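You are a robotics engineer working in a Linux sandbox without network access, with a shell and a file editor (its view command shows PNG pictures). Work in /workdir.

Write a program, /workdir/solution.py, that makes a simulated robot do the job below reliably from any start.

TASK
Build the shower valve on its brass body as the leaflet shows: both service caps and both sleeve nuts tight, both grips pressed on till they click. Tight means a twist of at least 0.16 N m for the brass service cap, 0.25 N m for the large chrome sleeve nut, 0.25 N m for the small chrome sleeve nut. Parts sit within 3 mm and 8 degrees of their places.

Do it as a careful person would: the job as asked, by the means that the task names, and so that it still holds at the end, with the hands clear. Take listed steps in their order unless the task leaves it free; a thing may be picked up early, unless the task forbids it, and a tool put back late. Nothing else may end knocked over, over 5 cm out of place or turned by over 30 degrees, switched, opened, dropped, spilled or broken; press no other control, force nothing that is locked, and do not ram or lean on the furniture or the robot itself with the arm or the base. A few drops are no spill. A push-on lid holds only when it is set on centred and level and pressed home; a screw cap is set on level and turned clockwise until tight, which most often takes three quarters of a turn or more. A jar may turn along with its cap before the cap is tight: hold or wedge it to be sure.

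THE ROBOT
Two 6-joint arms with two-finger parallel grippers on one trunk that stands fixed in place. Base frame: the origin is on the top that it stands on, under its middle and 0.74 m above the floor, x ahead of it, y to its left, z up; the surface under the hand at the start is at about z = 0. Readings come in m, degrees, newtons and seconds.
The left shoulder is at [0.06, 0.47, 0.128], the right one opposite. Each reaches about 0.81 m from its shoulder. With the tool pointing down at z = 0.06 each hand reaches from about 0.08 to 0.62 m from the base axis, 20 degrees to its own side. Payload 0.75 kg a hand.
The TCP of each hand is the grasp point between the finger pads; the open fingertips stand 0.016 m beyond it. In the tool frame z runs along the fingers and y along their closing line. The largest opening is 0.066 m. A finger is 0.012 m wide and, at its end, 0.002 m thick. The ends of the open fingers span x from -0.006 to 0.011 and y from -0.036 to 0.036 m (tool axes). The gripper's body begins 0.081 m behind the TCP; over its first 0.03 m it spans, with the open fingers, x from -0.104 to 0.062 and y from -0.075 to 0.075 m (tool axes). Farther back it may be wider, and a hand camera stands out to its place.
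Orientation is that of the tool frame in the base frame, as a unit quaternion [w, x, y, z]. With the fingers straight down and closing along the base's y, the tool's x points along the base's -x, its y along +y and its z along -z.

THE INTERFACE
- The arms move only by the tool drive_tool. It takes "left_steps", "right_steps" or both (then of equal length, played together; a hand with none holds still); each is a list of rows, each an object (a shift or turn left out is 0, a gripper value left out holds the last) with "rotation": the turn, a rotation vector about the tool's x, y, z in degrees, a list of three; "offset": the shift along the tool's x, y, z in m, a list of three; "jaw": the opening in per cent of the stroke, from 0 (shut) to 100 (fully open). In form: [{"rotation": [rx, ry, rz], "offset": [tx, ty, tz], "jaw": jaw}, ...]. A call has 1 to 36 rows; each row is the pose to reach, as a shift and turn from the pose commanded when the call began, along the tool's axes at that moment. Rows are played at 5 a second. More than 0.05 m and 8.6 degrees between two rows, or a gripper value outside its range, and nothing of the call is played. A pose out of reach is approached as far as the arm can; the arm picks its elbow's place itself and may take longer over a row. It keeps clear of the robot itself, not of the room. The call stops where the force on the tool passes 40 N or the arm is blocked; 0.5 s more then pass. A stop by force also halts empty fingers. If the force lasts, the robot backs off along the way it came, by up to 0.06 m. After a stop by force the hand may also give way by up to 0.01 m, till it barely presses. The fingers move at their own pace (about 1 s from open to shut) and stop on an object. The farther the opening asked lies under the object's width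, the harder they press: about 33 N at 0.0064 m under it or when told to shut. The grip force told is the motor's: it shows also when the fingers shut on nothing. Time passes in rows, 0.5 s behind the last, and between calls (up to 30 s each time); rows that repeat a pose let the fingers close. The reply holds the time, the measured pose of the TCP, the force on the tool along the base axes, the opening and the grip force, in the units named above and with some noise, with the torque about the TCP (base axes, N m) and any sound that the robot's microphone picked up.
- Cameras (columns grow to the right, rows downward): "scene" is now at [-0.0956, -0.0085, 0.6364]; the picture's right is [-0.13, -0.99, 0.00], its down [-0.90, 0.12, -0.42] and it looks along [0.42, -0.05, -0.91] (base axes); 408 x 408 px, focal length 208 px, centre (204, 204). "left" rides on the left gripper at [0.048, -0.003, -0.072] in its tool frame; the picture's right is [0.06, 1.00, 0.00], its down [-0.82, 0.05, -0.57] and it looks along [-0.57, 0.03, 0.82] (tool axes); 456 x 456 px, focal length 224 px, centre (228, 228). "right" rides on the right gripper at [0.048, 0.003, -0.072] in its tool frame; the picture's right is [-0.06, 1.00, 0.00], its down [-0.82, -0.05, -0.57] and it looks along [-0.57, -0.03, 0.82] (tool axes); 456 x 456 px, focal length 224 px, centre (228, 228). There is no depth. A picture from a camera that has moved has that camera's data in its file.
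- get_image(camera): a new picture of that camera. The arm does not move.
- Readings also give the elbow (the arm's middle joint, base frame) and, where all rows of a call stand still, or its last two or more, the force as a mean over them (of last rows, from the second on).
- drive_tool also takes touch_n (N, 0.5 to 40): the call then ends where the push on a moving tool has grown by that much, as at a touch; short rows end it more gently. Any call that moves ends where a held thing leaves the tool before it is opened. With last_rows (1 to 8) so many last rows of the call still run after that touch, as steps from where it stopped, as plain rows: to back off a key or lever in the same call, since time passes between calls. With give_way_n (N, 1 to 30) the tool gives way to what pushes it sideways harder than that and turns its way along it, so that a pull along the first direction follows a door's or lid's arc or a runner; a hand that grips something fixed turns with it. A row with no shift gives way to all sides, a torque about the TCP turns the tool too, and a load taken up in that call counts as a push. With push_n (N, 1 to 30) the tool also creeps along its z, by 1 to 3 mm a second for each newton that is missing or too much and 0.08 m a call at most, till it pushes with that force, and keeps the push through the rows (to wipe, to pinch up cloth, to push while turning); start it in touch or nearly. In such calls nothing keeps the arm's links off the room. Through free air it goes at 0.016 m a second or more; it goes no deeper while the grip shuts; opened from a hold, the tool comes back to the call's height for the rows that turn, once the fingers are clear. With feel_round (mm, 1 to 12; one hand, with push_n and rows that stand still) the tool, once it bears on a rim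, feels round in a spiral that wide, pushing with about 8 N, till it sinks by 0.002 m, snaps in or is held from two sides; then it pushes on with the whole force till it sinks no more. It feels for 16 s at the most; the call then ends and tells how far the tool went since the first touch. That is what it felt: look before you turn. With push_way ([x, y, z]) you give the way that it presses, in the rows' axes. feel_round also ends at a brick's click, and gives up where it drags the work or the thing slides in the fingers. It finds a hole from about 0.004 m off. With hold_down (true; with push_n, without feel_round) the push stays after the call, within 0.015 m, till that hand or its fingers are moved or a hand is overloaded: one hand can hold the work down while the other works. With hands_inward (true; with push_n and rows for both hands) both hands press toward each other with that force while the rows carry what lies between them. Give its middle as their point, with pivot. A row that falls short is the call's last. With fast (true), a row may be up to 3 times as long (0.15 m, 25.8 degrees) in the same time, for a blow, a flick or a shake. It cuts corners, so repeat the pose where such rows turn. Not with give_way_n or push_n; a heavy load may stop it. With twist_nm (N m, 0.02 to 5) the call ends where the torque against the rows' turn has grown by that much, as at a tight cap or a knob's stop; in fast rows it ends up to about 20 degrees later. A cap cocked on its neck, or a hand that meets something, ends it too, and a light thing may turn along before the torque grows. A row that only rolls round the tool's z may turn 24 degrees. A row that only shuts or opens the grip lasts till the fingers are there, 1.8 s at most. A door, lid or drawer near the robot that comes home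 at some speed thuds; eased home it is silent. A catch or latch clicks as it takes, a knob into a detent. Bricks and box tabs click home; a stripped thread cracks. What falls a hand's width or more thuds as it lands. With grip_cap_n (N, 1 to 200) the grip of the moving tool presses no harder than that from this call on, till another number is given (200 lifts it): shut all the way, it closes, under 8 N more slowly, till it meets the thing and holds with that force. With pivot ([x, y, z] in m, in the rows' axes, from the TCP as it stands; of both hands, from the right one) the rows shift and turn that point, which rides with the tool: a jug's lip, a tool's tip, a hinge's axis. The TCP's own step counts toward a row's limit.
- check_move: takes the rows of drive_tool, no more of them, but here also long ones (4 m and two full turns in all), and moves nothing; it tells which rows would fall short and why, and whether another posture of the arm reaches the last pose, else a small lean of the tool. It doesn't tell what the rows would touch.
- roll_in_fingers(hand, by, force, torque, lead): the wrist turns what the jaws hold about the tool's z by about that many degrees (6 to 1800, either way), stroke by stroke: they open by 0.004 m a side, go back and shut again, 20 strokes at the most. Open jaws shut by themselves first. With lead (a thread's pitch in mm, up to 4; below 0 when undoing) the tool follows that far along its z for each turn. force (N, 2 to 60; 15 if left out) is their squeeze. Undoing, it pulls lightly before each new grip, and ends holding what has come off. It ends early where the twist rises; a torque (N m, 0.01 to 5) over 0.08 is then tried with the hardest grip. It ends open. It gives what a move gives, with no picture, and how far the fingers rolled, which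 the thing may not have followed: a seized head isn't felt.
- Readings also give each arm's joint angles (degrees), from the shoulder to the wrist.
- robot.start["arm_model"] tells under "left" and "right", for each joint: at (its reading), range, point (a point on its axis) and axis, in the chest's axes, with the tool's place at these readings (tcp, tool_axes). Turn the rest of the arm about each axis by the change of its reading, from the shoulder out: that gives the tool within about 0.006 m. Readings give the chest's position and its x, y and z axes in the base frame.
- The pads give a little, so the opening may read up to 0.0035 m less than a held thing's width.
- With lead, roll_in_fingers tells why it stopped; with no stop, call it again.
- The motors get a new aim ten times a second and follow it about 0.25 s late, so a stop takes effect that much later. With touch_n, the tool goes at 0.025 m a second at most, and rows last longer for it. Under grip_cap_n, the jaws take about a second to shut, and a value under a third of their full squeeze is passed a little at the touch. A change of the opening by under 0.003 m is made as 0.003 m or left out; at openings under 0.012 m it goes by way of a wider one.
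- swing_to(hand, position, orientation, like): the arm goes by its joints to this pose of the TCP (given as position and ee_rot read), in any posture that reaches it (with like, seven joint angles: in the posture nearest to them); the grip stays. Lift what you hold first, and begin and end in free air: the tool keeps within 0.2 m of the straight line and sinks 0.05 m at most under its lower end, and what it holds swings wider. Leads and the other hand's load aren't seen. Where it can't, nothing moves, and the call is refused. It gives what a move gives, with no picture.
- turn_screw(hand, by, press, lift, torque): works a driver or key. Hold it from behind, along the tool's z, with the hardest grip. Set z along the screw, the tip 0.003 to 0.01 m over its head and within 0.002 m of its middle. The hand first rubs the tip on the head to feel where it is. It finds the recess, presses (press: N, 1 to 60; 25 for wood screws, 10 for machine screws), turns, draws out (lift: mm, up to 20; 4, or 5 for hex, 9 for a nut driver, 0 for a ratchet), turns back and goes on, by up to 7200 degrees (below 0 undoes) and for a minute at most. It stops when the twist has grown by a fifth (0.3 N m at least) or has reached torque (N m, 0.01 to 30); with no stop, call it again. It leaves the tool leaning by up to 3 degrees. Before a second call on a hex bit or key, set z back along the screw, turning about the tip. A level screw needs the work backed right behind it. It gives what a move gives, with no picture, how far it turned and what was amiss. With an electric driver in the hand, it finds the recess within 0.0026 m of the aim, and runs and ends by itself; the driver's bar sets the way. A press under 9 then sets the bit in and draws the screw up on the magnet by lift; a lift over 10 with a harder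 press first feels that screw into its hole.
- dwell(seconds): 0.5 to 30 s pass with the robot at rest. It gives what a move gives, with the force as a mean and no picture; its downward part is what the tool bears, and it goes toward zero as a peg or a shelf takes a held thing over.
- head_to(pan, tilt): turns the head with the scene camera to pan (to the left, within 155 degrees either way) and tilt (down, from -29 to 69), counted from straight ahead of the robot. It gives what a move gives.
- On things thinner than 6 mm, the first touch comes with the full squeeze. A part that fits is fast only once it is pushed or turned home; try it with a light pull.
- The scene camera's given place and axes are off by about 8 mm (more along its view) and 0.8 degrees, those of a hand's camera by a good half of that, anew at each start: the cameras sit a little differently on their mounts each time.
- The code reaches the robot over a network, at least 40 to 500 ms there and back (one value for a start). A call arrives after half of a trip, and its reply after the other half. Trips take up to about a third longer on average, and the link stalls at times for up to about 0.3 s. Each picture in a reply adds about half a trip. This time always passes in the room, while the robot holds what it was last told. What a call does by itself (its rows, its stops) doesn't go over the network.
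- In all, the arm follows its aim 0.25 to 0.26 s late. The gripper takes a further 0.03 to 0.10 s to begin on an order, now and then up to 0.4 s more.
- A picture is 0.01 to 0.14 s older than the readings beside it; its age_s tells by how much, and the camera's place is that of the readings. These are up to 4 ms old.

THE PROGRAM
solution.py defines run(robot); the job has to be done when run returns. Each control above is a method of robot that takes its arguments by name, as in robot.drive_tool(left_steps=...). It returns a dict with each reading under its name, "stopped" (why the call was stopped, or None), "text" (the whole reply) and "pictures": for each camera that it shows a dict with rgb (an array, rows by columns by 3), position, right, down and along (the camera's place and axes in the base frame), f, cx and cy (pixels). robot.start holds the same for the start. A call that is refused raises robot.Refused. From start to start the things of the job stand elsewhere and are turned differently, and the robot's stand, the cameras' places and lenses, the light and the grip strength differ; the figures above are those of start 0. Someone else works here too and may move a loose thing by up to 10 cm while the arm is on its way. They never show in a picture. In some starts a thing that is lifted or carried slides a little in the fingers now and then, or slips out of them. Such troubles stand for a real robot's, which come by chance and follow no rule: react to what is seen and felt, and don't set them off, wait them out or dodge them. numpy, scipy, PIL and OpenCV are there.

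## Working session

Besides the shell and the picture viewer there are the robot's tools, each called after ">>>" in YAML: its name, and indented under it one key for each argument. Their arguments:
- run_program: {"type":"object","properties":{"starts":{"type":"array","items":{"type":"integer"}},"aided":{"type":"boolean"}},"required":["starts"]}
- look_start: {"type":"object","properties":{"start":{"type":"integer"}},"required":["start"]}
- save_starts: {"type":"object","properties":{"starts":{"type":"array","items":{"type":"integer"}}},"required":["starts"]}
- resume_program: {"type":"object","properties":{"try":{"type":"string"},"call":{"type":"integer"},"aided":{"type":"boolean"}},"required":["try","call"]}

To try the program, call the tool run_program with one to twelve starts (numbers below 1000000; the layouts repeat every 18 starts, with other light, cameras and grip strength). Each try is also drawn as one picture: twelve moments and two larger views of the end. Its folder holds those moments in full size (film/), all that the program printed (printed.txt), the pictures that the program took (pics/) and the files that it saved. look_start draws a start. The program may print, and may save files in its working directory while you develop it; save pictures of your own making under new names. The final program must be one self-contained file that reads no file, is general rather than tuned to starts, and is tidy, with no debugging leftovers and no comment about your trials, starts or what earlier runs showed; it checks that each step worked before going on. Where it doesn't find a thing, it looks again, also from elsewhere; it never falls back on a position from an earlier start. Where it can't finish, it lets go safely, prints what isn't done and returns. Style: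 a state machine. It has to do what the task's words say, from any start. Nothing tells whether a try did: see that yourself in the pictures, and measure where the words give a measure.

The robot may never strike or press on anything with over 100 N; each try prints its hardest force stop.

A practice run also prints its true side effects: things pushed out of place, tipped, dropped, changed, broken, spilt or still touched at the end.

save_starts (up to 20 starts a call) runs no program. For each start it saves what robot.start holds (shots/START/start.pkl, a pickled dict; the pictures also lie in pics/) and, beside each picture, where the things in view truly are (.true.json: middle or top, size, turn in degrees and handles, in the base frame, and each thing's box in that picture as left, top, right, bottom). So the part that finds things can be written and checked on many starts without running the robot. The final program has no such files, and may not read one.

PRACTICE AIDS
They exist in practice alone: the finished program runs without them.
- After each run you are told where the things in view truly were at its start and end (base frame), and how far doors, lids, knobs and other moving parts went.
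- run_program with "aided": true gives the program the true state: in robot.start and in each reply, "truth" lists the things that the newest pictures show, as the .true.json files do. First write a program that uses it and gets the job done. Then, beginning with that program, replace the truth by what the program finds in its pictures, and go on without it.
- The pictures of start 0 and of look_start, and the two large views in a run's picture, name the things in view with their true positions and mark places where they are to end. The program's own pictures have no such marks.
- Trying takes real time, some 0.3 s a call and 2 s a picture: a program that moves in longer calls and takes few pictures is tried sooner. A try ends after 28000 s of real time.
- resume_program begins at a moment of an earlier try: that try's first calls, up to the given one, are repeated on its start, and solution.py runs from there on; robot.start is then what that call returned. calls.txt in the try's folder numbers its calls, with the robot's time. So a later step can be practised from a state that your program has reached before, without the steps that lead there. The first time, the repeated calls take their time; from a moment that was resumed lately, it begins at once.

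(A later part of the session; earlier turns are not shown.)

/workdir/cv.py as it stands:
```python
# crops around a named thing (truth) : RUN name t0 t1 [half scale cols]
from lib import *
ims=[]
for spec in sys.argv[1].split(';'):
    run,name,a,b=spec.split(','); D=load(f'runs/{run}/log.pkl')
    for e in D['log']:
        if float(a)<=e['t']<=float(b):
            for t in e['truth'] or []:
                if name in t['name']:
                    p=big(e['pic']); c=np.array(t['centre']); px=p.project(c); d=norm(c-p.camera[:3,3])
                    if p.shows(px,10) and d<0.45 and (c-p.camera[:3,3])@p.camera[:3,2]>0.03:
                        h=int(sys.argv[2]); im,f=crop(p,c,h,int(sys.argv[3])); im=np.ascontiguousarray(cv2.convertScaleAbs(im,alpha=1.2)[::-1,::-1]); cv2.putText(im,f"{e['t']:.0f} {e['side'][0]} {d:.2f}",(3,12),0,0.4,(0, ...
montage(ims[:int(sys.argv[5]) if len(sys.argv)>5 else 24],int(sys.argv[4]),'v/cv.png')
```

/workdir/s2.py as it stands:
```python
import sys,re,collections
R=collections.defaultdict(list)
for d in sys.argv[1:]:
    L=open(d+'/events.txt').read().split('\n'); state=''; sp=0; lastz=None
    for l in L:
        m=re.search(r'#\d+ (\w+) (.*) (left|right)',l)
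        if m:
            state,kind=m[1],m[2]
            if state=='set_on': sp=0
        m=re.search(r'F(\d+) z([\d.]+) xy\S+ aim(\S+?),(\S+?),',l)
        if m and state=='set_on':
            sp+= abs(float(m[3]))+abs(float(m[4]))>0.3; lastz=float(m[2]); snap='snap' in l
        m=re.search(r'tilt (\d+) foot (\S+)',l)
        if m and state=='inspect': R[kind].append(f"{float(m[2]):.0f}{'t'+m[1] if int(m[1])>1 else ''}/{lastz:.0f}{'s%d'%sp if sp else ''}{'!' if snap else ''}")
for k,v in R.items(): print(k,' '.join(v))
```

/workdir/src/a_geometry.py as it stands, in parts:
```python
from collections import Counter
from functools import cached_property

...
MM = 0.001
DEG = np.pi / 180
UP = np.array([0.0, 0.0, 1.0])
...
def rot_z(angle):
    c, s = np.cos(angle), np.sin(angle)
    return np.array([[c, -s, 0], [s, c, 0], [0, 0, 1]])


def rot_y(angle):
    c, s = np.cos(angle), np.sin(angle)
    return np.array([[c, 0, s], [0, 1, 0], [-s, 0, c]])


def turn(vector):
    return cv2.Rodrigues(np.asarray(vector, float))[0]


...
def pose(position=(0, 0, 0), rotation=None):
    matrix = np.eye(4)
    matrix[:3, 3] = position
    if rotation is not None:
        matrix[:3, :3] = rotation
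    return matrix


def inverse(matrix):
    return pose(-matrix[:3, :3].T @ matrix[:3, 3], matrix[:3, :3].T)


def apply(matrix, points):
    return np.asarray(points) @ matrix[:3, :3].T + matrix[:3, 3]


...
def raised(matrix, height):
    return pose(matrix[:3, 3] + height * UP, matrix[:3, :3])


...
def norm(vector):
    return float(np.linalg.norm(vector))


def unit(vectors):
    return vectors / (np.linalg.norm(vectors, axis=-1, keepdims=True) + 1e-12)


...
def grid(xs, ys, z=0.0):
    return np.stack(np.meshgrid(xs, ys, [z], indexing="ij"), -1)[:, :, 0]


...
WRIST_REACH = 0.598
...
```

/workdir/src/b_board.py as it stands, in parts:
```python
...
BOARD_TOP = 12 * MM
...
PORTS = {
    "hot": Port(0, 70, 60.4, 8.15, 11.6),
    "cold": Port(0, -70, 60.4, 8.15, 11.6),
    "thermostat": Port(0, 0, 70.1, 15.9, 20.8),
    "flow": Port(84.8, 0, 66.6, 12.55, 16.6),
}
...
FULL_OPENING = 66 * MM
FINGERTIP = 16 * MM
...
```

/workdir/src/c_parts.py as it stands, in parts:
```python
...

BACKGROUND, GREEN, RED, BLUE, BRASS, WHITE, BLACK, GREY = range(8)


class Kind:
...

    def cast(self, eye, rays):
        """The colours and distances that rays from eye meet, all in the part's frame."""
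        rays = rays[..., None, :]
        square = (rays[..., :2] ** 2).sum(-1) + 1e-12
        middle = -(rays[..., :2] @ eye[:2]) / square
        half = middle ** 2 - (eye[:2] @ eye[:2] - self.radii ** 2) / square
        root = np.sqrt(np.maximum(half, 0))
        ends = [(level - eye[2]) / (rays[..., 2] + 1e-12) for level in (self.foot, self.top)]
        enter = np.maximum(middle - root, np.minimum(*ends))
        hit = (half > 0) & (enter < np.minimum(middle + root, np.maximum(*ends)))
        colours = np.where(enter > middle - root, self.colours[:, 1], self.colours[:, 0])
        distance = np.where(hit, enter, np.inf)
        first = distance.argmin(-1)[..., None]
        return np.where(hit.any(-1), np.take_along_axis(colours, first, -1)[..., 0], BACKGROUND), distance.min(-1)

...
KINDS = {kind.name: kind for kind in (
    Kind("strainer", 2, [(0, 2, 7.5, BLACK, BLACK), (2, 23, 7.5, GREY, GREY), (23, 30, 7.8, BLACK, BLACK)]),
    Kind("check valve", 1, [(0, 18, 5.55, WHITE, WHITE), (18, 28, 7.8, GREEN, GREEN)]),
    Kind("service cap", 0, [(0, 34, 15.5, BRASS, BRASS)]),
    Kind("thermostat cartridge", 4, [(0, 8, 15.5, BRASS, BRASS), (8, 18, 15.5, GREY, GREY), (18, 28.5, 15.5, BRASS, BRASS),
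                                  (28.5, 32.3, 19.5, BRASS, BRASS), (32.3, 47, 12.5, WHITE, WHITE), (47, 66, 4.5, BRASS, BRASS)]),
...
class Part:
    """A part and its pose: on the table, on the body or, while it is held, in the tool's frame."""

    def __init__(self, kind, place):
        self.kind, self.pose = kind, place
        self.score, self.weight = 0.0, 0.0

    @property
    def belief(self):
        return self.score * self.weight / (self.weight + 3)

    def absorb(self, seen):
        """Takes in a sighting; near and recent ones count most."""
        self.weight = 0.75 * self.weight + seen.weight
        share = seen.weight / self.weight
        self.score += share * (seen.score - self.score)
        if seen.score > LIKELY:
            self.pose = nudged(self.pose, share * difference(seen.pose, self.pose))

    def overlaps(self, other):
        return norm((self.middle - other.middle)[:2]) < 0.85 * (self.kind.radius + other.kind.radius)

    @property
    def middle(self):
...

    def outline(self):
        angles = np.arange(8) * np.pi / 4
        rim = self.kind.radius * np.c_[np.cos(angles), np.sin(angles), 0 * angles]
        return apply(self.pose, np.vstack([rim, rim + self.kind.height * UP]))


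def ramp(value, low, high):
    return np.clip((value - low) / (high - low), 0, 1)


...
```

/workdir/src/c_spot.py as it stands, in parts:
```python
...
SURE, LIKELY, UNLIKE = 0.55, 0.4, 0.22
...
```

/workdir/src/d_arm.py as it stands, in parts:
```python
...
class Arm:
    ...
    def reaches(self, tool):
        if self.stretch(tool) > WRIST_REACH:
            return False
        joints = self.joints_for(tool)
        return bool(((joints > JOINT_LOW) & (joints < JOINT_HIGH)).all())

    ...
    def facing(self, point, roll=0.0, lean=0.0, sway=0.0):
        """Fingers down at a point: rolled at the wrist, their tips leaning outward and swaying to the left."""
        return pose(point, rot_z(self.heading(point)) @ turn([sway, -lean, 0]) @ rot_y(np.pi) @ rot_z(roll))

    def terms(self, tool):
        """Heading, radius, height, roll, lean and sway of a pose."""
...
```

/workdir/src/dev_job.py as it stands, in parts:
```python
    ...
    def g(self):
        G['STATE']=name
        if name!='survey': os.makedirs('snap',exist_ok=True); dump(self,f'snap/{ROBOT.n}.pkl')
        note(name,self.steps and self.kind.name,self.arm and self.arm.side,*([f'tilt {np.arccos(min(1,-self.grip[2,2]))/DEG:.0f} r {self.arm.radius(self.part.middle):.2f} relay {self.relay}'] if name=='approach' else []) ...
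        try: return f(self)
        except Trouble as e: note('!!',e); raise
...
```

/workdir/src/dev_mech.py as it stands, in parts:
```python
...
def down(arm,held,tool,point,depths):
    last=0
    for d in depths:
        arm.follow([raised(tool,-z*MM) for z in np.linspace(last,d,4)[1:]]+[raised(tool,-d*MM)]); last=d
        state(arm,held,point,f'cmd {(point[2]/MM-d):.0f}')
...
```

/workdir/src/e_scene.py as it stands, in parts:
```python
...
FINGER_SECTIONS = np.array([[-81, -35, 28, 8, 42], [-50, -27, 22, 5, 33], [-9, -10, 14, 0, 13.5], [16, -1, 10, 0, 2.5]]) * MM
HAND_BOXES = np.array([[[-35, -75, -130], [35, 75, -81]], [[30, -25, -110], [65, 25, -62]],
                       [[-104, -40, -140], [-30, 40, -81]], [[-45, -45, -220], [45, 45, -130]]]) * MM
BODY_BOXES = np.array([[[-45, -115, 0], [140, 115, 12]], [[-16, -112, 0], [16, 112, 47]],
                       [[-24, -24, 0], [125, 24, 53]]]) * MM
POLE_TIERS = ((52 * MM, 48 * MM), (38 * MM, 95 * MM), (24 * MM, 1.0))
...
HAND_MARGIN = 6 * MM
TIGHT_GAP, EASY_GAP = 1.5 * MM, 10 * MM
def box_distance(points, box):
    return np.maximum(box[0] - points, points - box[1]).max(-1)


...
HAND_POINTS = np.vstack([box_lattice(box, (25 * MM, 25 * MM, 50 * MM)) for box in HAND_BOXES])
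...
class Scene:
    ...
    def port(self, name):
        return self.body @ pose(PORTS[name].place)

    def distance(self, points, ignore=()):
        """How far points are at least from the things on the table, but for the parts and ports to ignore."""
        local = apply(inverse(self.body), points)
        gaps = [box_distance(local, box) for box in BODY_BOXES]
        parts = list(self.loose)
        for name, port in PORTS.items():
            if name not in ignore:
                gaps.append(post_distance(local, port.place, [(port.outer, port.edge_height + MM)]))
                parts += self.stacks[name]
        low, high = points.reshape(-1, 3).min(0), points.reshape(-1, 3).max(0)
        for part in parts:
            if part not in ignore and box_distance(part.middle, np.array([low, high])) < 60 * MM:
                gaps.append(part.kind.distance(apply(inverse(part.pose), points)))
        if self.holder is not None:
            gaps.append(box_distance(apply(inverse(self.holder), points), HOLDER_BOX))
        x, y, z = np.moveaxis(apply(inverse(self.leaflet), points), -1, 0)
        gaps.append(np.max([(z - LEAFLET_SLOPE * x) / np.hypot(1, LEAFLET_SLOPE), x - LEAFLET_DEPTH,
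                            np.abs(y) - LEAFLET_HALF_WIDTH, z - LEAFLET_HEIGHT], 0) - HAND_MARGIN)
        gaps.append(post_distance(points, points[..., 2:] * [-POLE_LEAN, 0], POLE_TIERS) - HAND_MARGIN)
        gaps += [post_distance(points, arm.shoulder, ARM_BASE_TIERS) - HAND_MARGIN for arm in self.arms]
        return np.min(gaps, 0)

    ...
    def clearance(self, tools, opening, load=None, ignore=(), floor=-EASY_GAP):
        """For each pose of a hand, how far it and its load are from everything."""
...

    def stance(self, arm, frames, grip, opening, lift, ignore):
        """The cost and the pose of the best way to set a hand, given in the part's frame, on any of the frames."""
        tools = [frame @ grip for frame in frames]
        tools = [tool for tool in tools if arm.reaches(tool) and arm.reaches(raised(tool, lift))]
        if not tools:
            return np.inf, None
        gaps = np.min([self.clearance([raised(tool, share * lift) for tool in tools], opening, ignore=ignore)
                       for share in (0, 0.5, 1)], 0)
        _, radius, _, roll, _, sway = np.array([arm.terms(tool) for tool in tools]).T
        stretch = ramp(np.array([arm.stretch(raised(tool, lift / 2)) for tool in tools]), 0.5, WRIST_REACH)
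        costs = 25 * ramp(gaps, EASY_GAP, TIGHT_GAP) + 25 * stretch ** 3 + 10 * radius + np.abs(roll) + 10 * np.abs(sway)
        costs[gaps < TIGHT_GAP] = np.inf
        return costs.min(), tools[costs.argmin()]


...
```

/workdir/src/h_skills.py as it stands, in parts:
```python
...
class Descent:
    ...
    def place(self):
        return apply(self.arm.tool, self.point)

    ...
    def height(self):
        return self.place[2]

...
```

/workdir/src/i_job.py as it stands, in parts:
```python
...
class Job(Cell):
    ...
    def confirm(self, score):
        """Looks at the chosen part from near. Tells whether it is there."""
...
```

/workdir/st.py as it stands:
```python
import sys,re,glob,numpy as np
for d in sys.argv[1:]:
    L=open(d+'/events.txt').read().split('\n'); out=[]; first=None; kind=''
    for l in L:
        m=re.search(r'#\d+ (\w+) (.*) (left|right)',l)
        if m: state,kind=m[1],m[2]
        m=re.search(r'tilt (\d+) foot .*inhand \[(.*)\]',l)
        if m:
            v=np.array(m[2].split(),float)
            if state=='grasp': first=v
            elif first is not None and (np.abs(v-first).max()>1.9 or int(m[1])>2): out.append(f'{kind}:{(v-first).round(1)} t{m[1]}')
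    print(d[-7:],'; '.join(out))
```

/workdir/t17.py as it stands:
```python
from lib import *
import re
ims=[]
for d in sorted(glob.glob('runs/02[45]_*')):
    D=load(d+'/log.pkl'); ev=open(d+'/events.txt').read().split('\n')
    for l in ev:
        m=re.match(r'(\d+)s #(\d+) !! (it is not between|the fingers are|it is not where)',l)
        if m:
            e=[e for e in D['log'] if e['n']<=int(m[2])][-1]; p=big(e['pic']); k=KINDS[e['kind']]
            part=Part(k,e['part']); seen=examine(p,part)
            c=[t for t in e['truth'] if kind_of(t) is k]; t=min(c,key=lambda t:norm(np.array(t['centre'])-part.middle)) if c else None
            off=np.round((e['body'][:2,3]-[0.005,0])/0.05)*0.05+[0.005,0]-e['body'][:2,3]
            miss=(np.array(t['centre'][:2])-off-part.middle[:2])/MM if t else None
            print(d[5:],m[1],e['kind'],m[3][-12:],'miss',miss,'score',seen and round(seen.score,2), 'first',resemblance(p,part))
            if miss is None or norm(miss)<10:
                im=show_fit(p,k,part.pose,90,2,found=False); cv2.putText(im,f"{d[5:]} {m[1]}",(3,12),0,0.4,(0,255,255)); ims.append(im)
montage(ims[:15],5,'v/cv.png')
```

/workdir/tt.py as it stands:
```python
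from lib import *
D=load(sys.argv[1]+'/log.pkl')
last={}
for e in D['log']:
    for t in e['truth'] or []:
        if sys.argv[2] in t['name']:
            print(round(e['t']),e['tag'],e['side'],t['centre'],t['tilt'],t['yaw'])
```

View /workdir/v/cv.png

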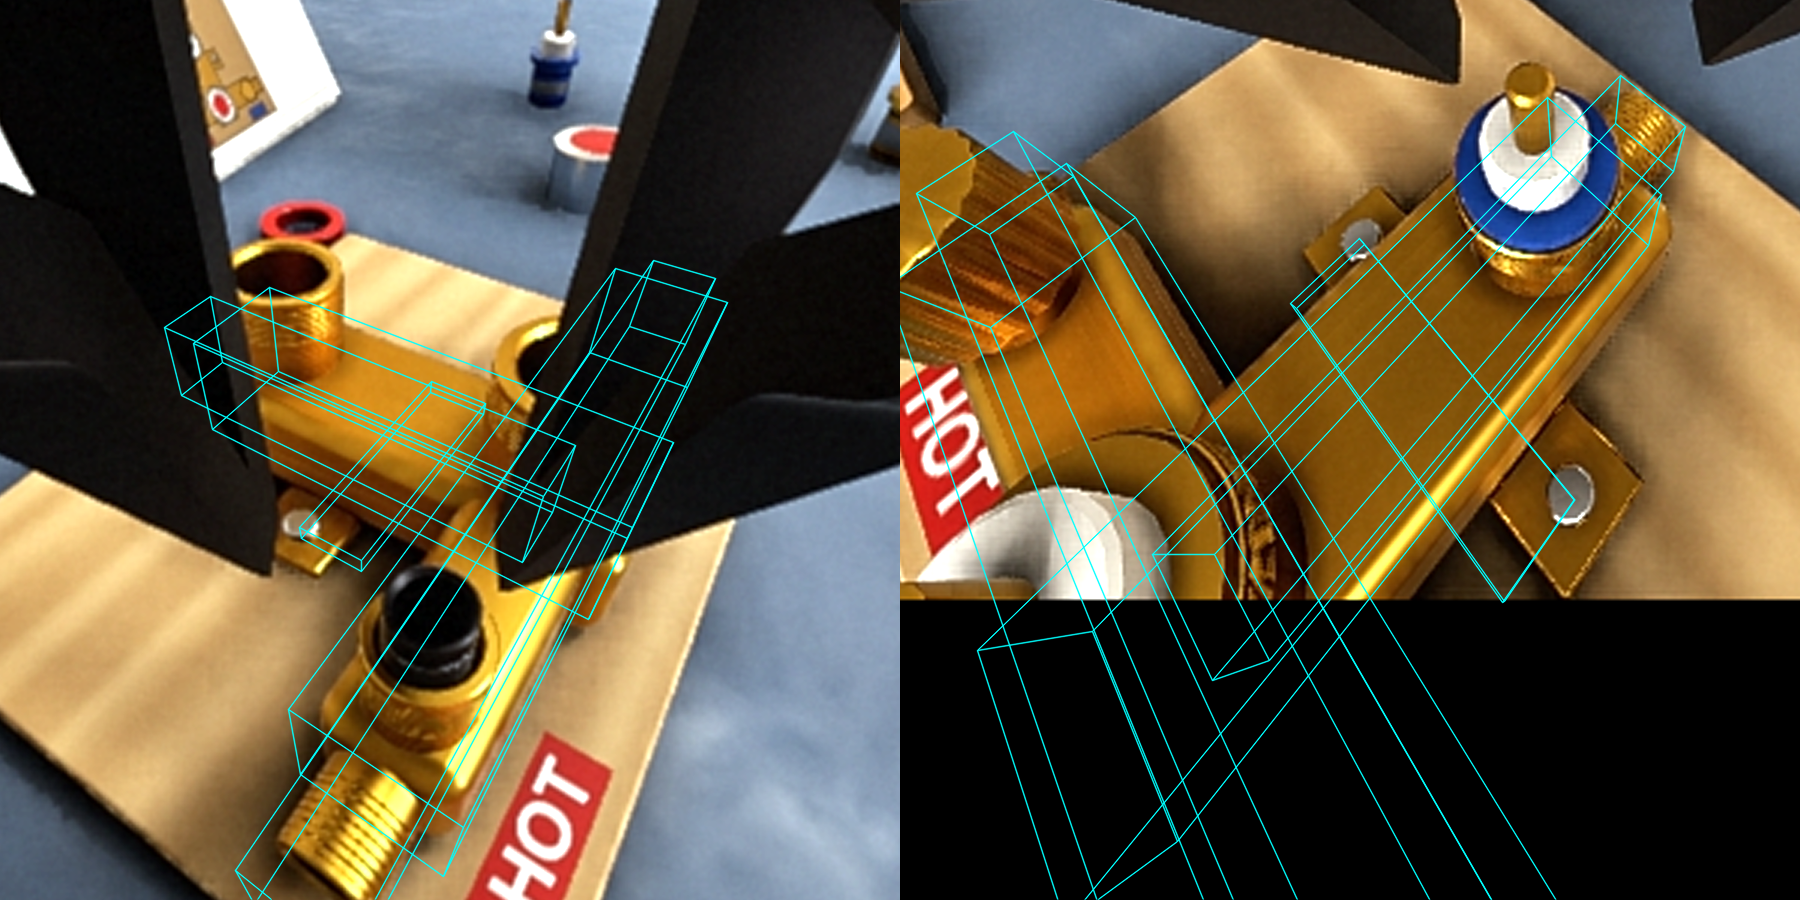

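```bash
cd /workdir
python3 - <<'E'
import re
p='src/c_parts.py'; s=open(p).read()
s=s.replace('''BACKGROUND, GREEN, RED, BLUE, BRASS, WHITE, BLACK, GREY = range(8)
''','''BACKGROUND, GREEN, RED, BLUE, BRASS, WHITE, BLACK, GREY = range(8)
UPRIGHT, LYING, INVERTED = range(3)
''')
s=s.replace('''    def cast(self, eye, rays):''','''    def resting(self, way, under=(1, 0, 0)):
        """Its pose on the table with its middle over the origin; lying, with a given side of it underneath."""
        widest = self.radii.argmax()
        slope = np.arctan2(self.radius - self.radii[0], self.foot[widest])
        rotation = rot_y((0, np.pi / 2 - slope, np.pi)[way]) @ rot_z(-np.arctan2(under[1], under[0]))
        level = (0, self.radii[0] * np.cos(slope), self.height)[way]
        return pose([*(-self.height / 2 * rotation[:2, 2]), level], rotation)

    def cast(self, eye, rays):''')
s=s.replace('''    def outline(self):''','''    @property
    def way(self):
        return UPRIGHT if self.pose[2, 2] > 0.8 else INVERTED if self.pose[2, 2] < -0.8 else LYING

    @property
    def top(self):
        return self.outline()[:, 2].max()

    def outline(self):''')
open(p,'w').write(s)

p='src/e_scene.py'; s=open(p).read()
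s=s.replace('''BODY_BOXES = np.array([[[-45, -115, 0], [140, 115, 12]], [[-16, -112, 0], [16, 112, 47]],
                       [[-24, -24, 0], [125, 24, 53]]]) * MM''','''BODY_BOXES = np.array([[[-45, -115, 0], [140, 115, 12]], [[-16, -87, 0], [16, 87, 45]], [[-11, -107, 0], [11, 107, 39]],
                       [[-24, -21, 0], [108, 21, 47]], [[0, -11, 0], [125, 11, 41]], [[42, -47, 0], [66, 47, 18]]]) * MM''')
a=s.index('    def stance(self, arm, frames')
s=s[:a]+'''    def stance_costs(self, arm, tools, opening, top, ignore):
        """For each pose of a hand, how awkward it is to come down into it with the fingertips from above top."""
        costs = np.full(len(tools), np.inf)
        usable = [i for i, tool in enumerate(tools) if tool[2, 2] < -0.5 and arm.reaches(tool) and arm.reaches(above(tool, top))]
        if usable:
            low = np.array(tools)[usable]
            high = np.array([above(tool, top) for tool in low])
            gaps = np.min([self.clearance(level, opening, ignore=ignore) for level in (low, (low + high) / 2, high)], 0)
            _, radius, _, roll, _, sway = np.array([arm.terms(tool) for tool in low]).T
            stretch = ramp(np.array([arm.stretch(tool) for tool in (low + high) / 2]), 0.5, WRIST_REACH)
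            costs[usable] = np.where(gaps < TIGHT_GAP, np.inf, 25 * ramp(gaps, EASY_GAP, TIGHT_GAP) + 25 * stretch ** 3
                                     + 10 * radius + np.abs(roll) + 10 * np.abs(sway) + 20 * np.abs(low[:, 2, 1]))
        return costs


def above(tool, height):
    """The pose straight over or under this one in which the fingertips are at a height."""
    return raised(tool, height - apply(tool, TIP_CORNERS)[:, 2].min())


def all_round(frame):
    """A frame turned about its z in even steps."""
    return [frame @ pose(rotation=rot_z(yaw)) for yaw in np.arange(0, 360, 10) * DEG]
'''
s=s.replace('''HAND_BOXES = np''','''TIP_CORNERS = np.array([[-1, 0, 16], [10, 0, 16]]) * MM
HAND_BOXES = np''',1)
open(p,'w').write(s)
E
cat > src/f_plan.py <<'E'


# --------------------------------------------------------------------------
# How each kind of part is held and fitted, and where the hand stands for it.
# --------------------------------------------------------------------------

class Handling:
    """Heights are in mm: of the fingertips above the part's foot, or of its foot above the table.

    hold: the part's width where it is held, the fingertips' height and the top of that tier
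    heights: where it can first touch, where it is past every rim, where it rests when set on, and its seat
    push: for a push fit, the opening and the height at which the fingertips press, and the force in N
    torque: for a thread, the twist in N m that counts as tight
    """

    def __init__(self, hold, heights, push=(0, 0, 6), torque=None, clicks=False):
        self.width, self.tip, self.shoulder = np.array(hold) * MM
        self.touch, self.entered, self.rest, self.seat = np.array(heights) * MM
        self.push_opening, self.push_height, self.push_force = push[0] * MM, push[1] * MM, push[2]
        self.torque, self.clicks = torque, clicks


HANDLING = {
    "strainer": Handling((15.6, 21, 30), (61.4, 55, 42, 42), push=(10, 30, 6)),
    "check valve": Handling((15.6, 19.5, 28), (72, 65, 54, 54), push=(6, 28, 6)),
    "service cap": Handling((31, 14, 34), (61.4, 59.3, 57, 52), torque=0.16),
    "thermostat cartridge": Handling((25, 34.5, 47), (71, 69.2, 43, 43), push=(14, 47, 32)),
    "flow cartridge": Handling((19.4, 30.5, 39), (67.6, 65.8, 43, 43), push=(12, 39, 32)),
    "large nut": Handling((51, 6, 22), (88, 66.5, 63, 58), torque=0.25),
    "small nut": Handling((42.5, 6, 22), (80, 63, 59, 54), torque=0.25),
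    "stop ring": Handling((39.7, 2.5, 9), (90, 86, 80, 80), push=(30, 9, 16)),
    "temperature grip": Handling((45, 10, 28), (109, 100, 90, 90), push=(8, 28, 32), clicks=True),
    "flow grip": Handling((37, 10, 28), (101, 92, 82.5, 82.5), push=(8, 28, 32), clicks=True),
}
LEAFLET_STEPS = (
    ("strainer", "hot"), ("strainer", "cold"), ("check valve", "hot"), ("check valve", "cold"),
    ("service cap", "hot"), ("service cap", "cold"), ("thermostat cartridge", "thermostat"),
    ("flow cartridge", "flow"), ("large nut", "thermostat"), ("small nut", "flow"), ("stop ring", "thermostat"),
    ("temperature grip", "thermostat"), ("flow grip", "flow"),
)
PAD_X = 3 * MM
WIDTH_PLAY = 3.5 * MM
FINGER_GAP = 8 * MM
HOVER_GAP = 12 * MM
RING_WALL = (16.3 * MM, 8 * MM)
TILT_COST, RELAY_COST = 0.6 / DEG, 20


class Grip:
    """A way to hold a part: the tool's pose in the part's frame, and the width between the fingers.

    Leaves is the best way in which it can put the part down; with a direct grip it can be fitted.
    """

    def __init__(self, kind, tool, width, cost=0.0, gap=FINGER_GAP, direct=False):
        self.kind, self.tool, self.width, self.cost, self.direct = kind, tool, width, cost, direct
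        self.widest = width if direct else max(width, 2 * kind.radius)
        self.opening = min(width + 2 * gap, FULL_OPENING)
        self.leaves = next((way for way in (UPRIGHT, LYING, INVERTED)
                            if apply(self.resting(way) @ tool, HAND_POINTS)[:, 2].min() > HAND_MARGIN + TIGHT_GAP), None)

    def resting(self, way):
        return self.kind.resting(way, self.tool[:3, 2])

    def holds(self, arm):
        return arm.jaw == 0 and self.width - WIDTH_PLAY < arm.opening < self.widest + WIDTH_PLAY


def across(kind, tilt, higher=0.0):
    """The tool's pose in a part's frame for a grip across it, tilted about the closing line, camera toward the foot."""
    handling, rotation = HANDLING[kind.name], rot_y(np.pi - tilt)
    depth = min(handling.shoulder - handling.tip, 12 * MM) / 2
    if abs(np.sin(tilt)) > 0.6:
        depth = min(depth, (handling.width / 2 - 3.5 * MM - 6 * MM * abs(np.cos(tilt))) / abs(np.sin(tilt)))
    position = -rotation @ [PAD_X, 0, FINGERTIP - depth]
    corners = TIP_CORNERS @ rotation[2]
    position[2] = (handling.tip + higher - corners.min() if np.cos(tilt) > -0.01
                   else handling.shoulder - 3 * MM - corners.max())
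    return pose(position, rotation)


@cache
def grips(kind, way):
    """All grips for a part that rests in a given way."""
    handling = HANDLING[kind.name]
    width, wide_gap = handling.width, kind.radius - handling.width / 2 + FINGER_GAP
    found = []
    if way == UPRIGHT:
        spare = max(handling.shoulder - handling.tip - 8 * MM, 0)
        for tilt in np.array([0, 8, -8, 16, -16, 24, -24, 32, 40]) * DEG:
            cost = TILT_COST * abs(tilt)
            found += [Grip(kind, across(kind, tilt), width, cost, direct=True),
                      Grip(kind, across(kind, tilt, spare), width, cost + 25, 5 * MM, direct=True)]
            if kind.name == "stop ring":
                found += [Grip(kind, pose([0, side * RING_WALL[0], 0]) @ across(kind, tilt), RING_WALL[1], cost + 15, 5 * MM)
                          for side in (-1, 1)]
    else:
        tilts = (40, 45, 50, 60, 75, 90, 105, 120, 135) if way == LYING else (130, 135, 140, 150, 165, 180)
        for sign, gap, cost in ((1, wide_gap, 0), (-1, wide_gap, 15), (1, wide_gap - 3.5 * MM, 25), (-1, wide_gap - 3.5 * MM, 40)):
            found += [Grip(kind, across(kind, sign * tilt * DEG), width, cost, gap) for tilt in tilts]
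    if way == LYING and kind.height < 40 * MM:
        endwise = turn([np.pi / 2, 0, 0]) @ rot_y(np.pi / 2)
        found.append(Grip(kind, pose(kind.height / 2 * UP - endwise @ [PAD_X, 0, FINGERTIP - 3 * MM], endwise), kind.height, 50))
    return [grip for grip in found if grip.leaves is not None and grip.leaves <= way]


def stack_top(scene, port):
    return max([PORTS[port].edge_height + MM] + [part.top for part in scene.stacks[port]])


def best_stance(scene, arm, tools, opening, top, ignore):
    costs = scene.stance_costs(arm, tools, opening, top, ignore)
    return costs.min(), tools[costs.argmin()] if np.isfinite(costs.min()) else None


def pick_stance(scene, arm, part, grip):
    """The cost and the pose of the hand that takes a loose part."""
    level = part.pose @ pose(rotation=rot_z(np.arctan2(part.pose[2, 1], part.pose[2, 0])))
    tools = [frame @ grip.tool for frame in all_round(level)]
    return best_stance(scene, arm, tools, grip.opening, part.top + HOVER_GAP, [part, *scene.ports_under(part)])


def port_stance(scene, arm, port, grip, held=None):
    """The cost and the pose of the hand that holds a part where it comes to rest on a port."""
    handling = HANDLING[grip.kind.name]
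    tool = grip.tool if held is None else inverse(held.pose)
    tools = [frame @ tool for frame in all_round(raised(scene.port(port), handling.rest))]
    top = max(stack_top(scene, port) + handling.tip, handling.rest + grip.kind.height) + HOVER_GAP
    return best_stance(scene, arm, tools, grip.opening, top, [port])


def cheapest(arms, choices, *stances):
    """The cost, arm and grip that do best at all these stances. Choices are pairs of a first cost and a grip."""
    best = (np.inf, None, None)
    for first_cost, grip in sorted(choices, key=lambda choice: choice[0]):
        for arm in arms:
            cost = first_cost
            for stance in stances:
                cost += stance(arm, grip) if cost < best[0] else 0
            if cost < best[0]:
                best = cost, arm, grip
    return best


def plan_fetch(scene, part, port):
    """The cost, arm and grip with which a part is best taken, and whether it has to be put down on the way."""
    def at_part(arm, grip):
        return pick_stance(scene, arm, part, grip)[0]

    def at_port(arm, grip):
        return 2 * port_stance(scene, arm, port, grip)[0]

    choices = [(grip.cost + 70 * grip.leaves, grip) for grip in grips(part.kind, part.way)]
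    cost, arm, grip = cheapest(scene.arms, choices, at_part)
    if part.way != UPRIGHT or not scene.on_mat(part):
        return cost + 100, arm, grip, True
    choices = [(first_cost, other) for first_cost, other in choices if other.direct]
    cost += RELAY_COST + cheapest(scene.arms, choices, at_port)[0]
    direct = cheapest(scene.arms, choices, at_part, at_port)
    return (*direct, False) if direct[0] <= cost else (cost, arm, grip, True)


def plan_relay(scene, arm, held, grip, port):
    """The pose in which a hand best puts its part down for the next grip, or None."""
    kind, way = held.kind, grip.leaves
    taker = arm if way != UPRIGHT else min(scene.arms, key=lambda other: other.radius(scene.port(port)[:3, 3]))
    following = Grip(kind, across(kind, (0, 45 * DEG, 135 * DEG)[way]), HANDLING[kind.name].width)
    top = Part(kind, grip.resting(way)).top + HOVER_GAP
    spots = grid(np.arange(0.09, 0.56, 0.025), np.arange(-0.5, 0.51, 0.025)).reshape(-1, 3)
    room = scene.distance(spots + 8 * MM * UP) - kind.radius
    reach = np.array([[hand.radius(spot) for hand in (arm, taker)] for spot in spots])
    ranks = 4 * np.abs(reach - 0.37).max(1) + ramp(room, 60 * MM, 10 * MM) + 10 * (room < 15 * MM)
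    best = (np.inf, None)
    for count, spot in enumerate(spots[ranks.argsort()[:120]]):
        tools = [frame @ grip.resting(way) @ inverse(held.pose) for frame in all_round(pose(spot))]
        takes = [frame @ following.resting(way) @ following.tool for frame in all_round(pose(spot))]
        later = scene.stance_costs(taker, takes, following.opening, top, [])
        costs = scene.stance_costs(arm, tools, grip.opening, top, []) + (later if way == LYING else later.min())
        if costs.min() < best[0]:
            best = costs.min(), tools[costs.argmin()]
        if best[0] < count:
            break
    return best[1]


def view_pose(arm, target, distance, roll=0.0, lean=0.0, sway=0.0, slant=0.2):
    """A pose from which the hand's camera sees a point clear of the fingers, or None."""
    sight = arm.nominal_mount[:3, 3] + distance * unit(np.array([-slant, 0, 1]))
    for extra in np.arange(0, 60, 2) * DEG:
        tool = arm.facing(target, roll, lean + extra, sway)
        tool[:3, 3] -= tool[:3, :3] @ sight
        if arm.reaches(tool) and arm.reaches(raised(tool, 20 * MM)):
            return tool
    return None
E
sed -i 's/from functools import cached_property/from functools import cache, cached_property/' src/a_geometry.py; python3 --version
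python3 - <<'E'
p='/workdir/src/e_scene.py'; s=open(p).read()
s=s.replace('''    def distance(self, points, ignore=()):''','''    def floor(self, place):
        """The height of the mat or the board at a place."""
        return BOARD_TOP * (box_distance(apply(inverse(self.body), place * [1, 1, 0]) + MM * UP, BODY_BOXES[0]) < 0)

    def on_mat(self, part):
        return abs(part.pose[2, 3]) < 2 * MM and part.pose[2, 2] > np.cos(3 * DEG)

    def ports_under(self, part):
        return [name for name in PORTS if norm((self.port(name)[:3, 3] - part.middle)[:2]) < 12 * MM]

    def distance(self, points, ignore=()):''')
open(p,'w').write(s)
E
cat > t21.py <<'E'
from lib import *
for k in KINDS.values():
    print(k.name, [' '.join(f"{np.degrees(np.arctan2(g.tool[0,2],-g.tool[2,2])):.0f}:{'ULI'[g.leaves]}" for g in grips(k,w) if g.cost<20 or g.cost==50) for w in (1,2)])
    print('    tip heights', [round(min(apply(g.resting(w)@g.tool,TIP_CORNERS)[:,2].min() for g in grips(k,w))/MM,1) for w in range(3)], [round(apply(g.resting(1)@g.tool,TIP_CORNERS)[:,2].min()/MM,1) for g in grips(k,1)[:9]])
E
python3 t21.py
```

```text
Python 3.13.15
strainer ['40:U 45:U 50:U 60:U 75:L 90:L 105:L 120:L 135:L -40:U -45:U -50:L -60:L -75:L -90:L -105:L -120:L 90:L', '130:L 135:L 140:L 150:I 165:I 180:I -130:L -135:I -140:I -150:I -165:I -180:I']
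    tip heights [np.float64(21.0), np.float64(2.7), np.float64(3.0)] [np.float64(5.1), np.float64(5.0), np.float64(4.9), np.float64(4.6), np.float64(4.1), np.float64(3.5), np.float64(3.2), np.float64(2.9), np.float64(2.7)]
check valve ['40:U 45:U 50:U 60:U 75:L 90:L 105:L 120:L -40:U -45:U -50:L -60:L -75:L -90:L -105:L -120:L 90:L', '130:L 140:I 150:I 165:I 180:I -130:I -135:I -140:I -150:I -165:I -180:I']
    tip heights [np.float64(19.5), np.float64(2.7), np.float64(3.0)] [np.float64(6.1), np.float64(6.0), np.float64(6.0), np.float64(5.8), np.float64(5.5), np.float64(3.7), np.float64(2.8), np.float64(2.7), np.float64(3.8)]
service cap ['40:U 45:U 50:U 60:L 75:L 90:L 105:L 120:L 135:L -40:U -45:U -50:L -60:L -75:L -90:L -105:L -120:L 90:L', '130:L 135:L 140:L 150:I 165:I 180:I -130:L -135:I -140:I -150:I -165:I -180:I']
    tip heights [np.float64(14.0), np.float64(6.3), np.float64(3.0)] [np.float64(8.6), np.float64(8.4), np.float64(8.3), np.float64(8.3), np.float64(8.7), np.float64(9.5), np.float64(7.9), np.float64(6.8), np.float64(6.3)]
thermostat cartridge ['40:U 45:U 50:U 60:U 75:L 90:L 105:L 120:L 135:L -40:U -45:U -50:U -60:L -75:L -90:L -105:L -120:L', '130:L 135:L 140:I 150:I 165:I 180:I -130:I -135:I -140:I -150:I -165:I -180:I']
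    tip heights [np.float64(34.5), np.float64(11.3), np.float64(22.0)] [np.float64(14.3), np.float64(14.2), np.float64(14.2), np.float64(14.3), np.float64(14.9), np.float64(14.2), np.float64(12.5), np.float64(11.5), np.float64(11.3)]
flow cartridge ['40:U 45:U 50:U 60:U 75:L 90:L 105:L 120:L 135:L -40:U -45:U -50:U -60:L -75:L -90:L -105:L -120:L', '130:L 135:L 140:I 150:I 165:I 180:I -130:I -135:I -140:I -150:I -165:I -180:I']
    tip heights [np.float64(30.5), np.float64(8.9), np.float64(22.0)] [np.float64(12.5), np.float64(12.5), np.float64(12.4), np.float64(12.3), np.float64(12.5), np.float64(11.9), np.float64(9.5), np.float64(8.9), np.float64(9.0)]
large nut ['40:U 45:U 50:U 60:L 75:L 90:L 105:L 120:L 135:L -40:U -45:L -50:L -60:L -75:L -90:L -105:L -120:L -135:L 90:L', '130:L 135:L 140:L 150:L 165:I 180:I -130:L -135:L -140:I -150:I -165:I -180:I']
    tip heights [np.float64(6.0), np.float64(16.1), np.float64(3.0)] [np.float64(18.4), np.float64(18.2), np.float64(18.1), np.float64(18.1), np.float64(18.5), np.float64(19.3), np.float64(17.7), np.float64(16.6), np.float64(16.1)]
small nut ['40:U 45:U 50:U 60:L 75:L 90:L 105:L 120:L 135:L -40:U -45:L -50:L -60:L -75:L -90:L -105:L -120:L -135:L 90:L', '130:L 135:L 140:L 150:I 165:I 180:I -130:L -135:L -140:I -150:I -165:I -180:I']
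    tip heights [np.float64(6.0), np.float64(12.1), np.float64(3.0)] [np.float64(14.4), np.float64(14.2), np.float64(14.1), np.float64(14.1), np.float64(14.5), np.float64(15.3), np.float64(13.7), np.float64(12.6), np.float64(12.1)]
stop ring ['40:U 45:U 50:U 60:L 75:L 90:L 105:L 120:L 135:L -40:U -45:L -50:L -60:L -75:L -90:L -105:L -120:L -135:L 90:L', '130:L 135:L 140:L 150:I 165:I 180:I -130:L -135:L -140:I -150:I -165:I -180:I']
    tip heights [np.float64(2.5), np.float64(12.4), np.float64(3.0)] [np.float64(14.7), np.float64(14.7), np.float64(14.8), np.float64(15.0), np.float64(15.7), np.float64(16.6), np.float64(14.9), np.float64(13.5), np.float64(12.6)]
temperature grip ['40:U 45:U 50:U 60:L 75:L 90:L 105:L 120:L 135:L -40:U -45:L -50:L -60:L -75:L -90:L -105:L -120:L -135:L 90:L', '130:L 135:L 140:L 150:I 165:I 180:I -130:L -135:L -140:I -150:I -165:I -180:I']
    tip heights [np.float64(10.0), np.float64(13.3), np.float64(3.0)] [np.float64(15.6), np.float64(15.4), np.float64(15.3), np.float64(15.3), np.float64(15.7), np.float64(16.5), np.float64(14.9), np.float64(13.8), np.float64(13.3)]
flow grip ['40:U 45:U 50:U 60:L 75:L 90:L 105:L 120:L 135:L -40:U -45:L -50:L -60:L -75:L -90:L -105:L -120:L 90:L', '130:L 135:L 140:L 150:I 165:I 180:I -130:L -135:I -140:I -150:I -165:I -180:I']
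    tip heights [np.float64(10.0), np.float64(9.3), np.float64(3.0)] [np.float64(11.6), np.float64(11.4), np.float64(11.3), np.float64(11.3), np.float64(11.7), np.float64(12.5), np.float64(10.9), np.float64(9.8), np.float64(9.3)]
```

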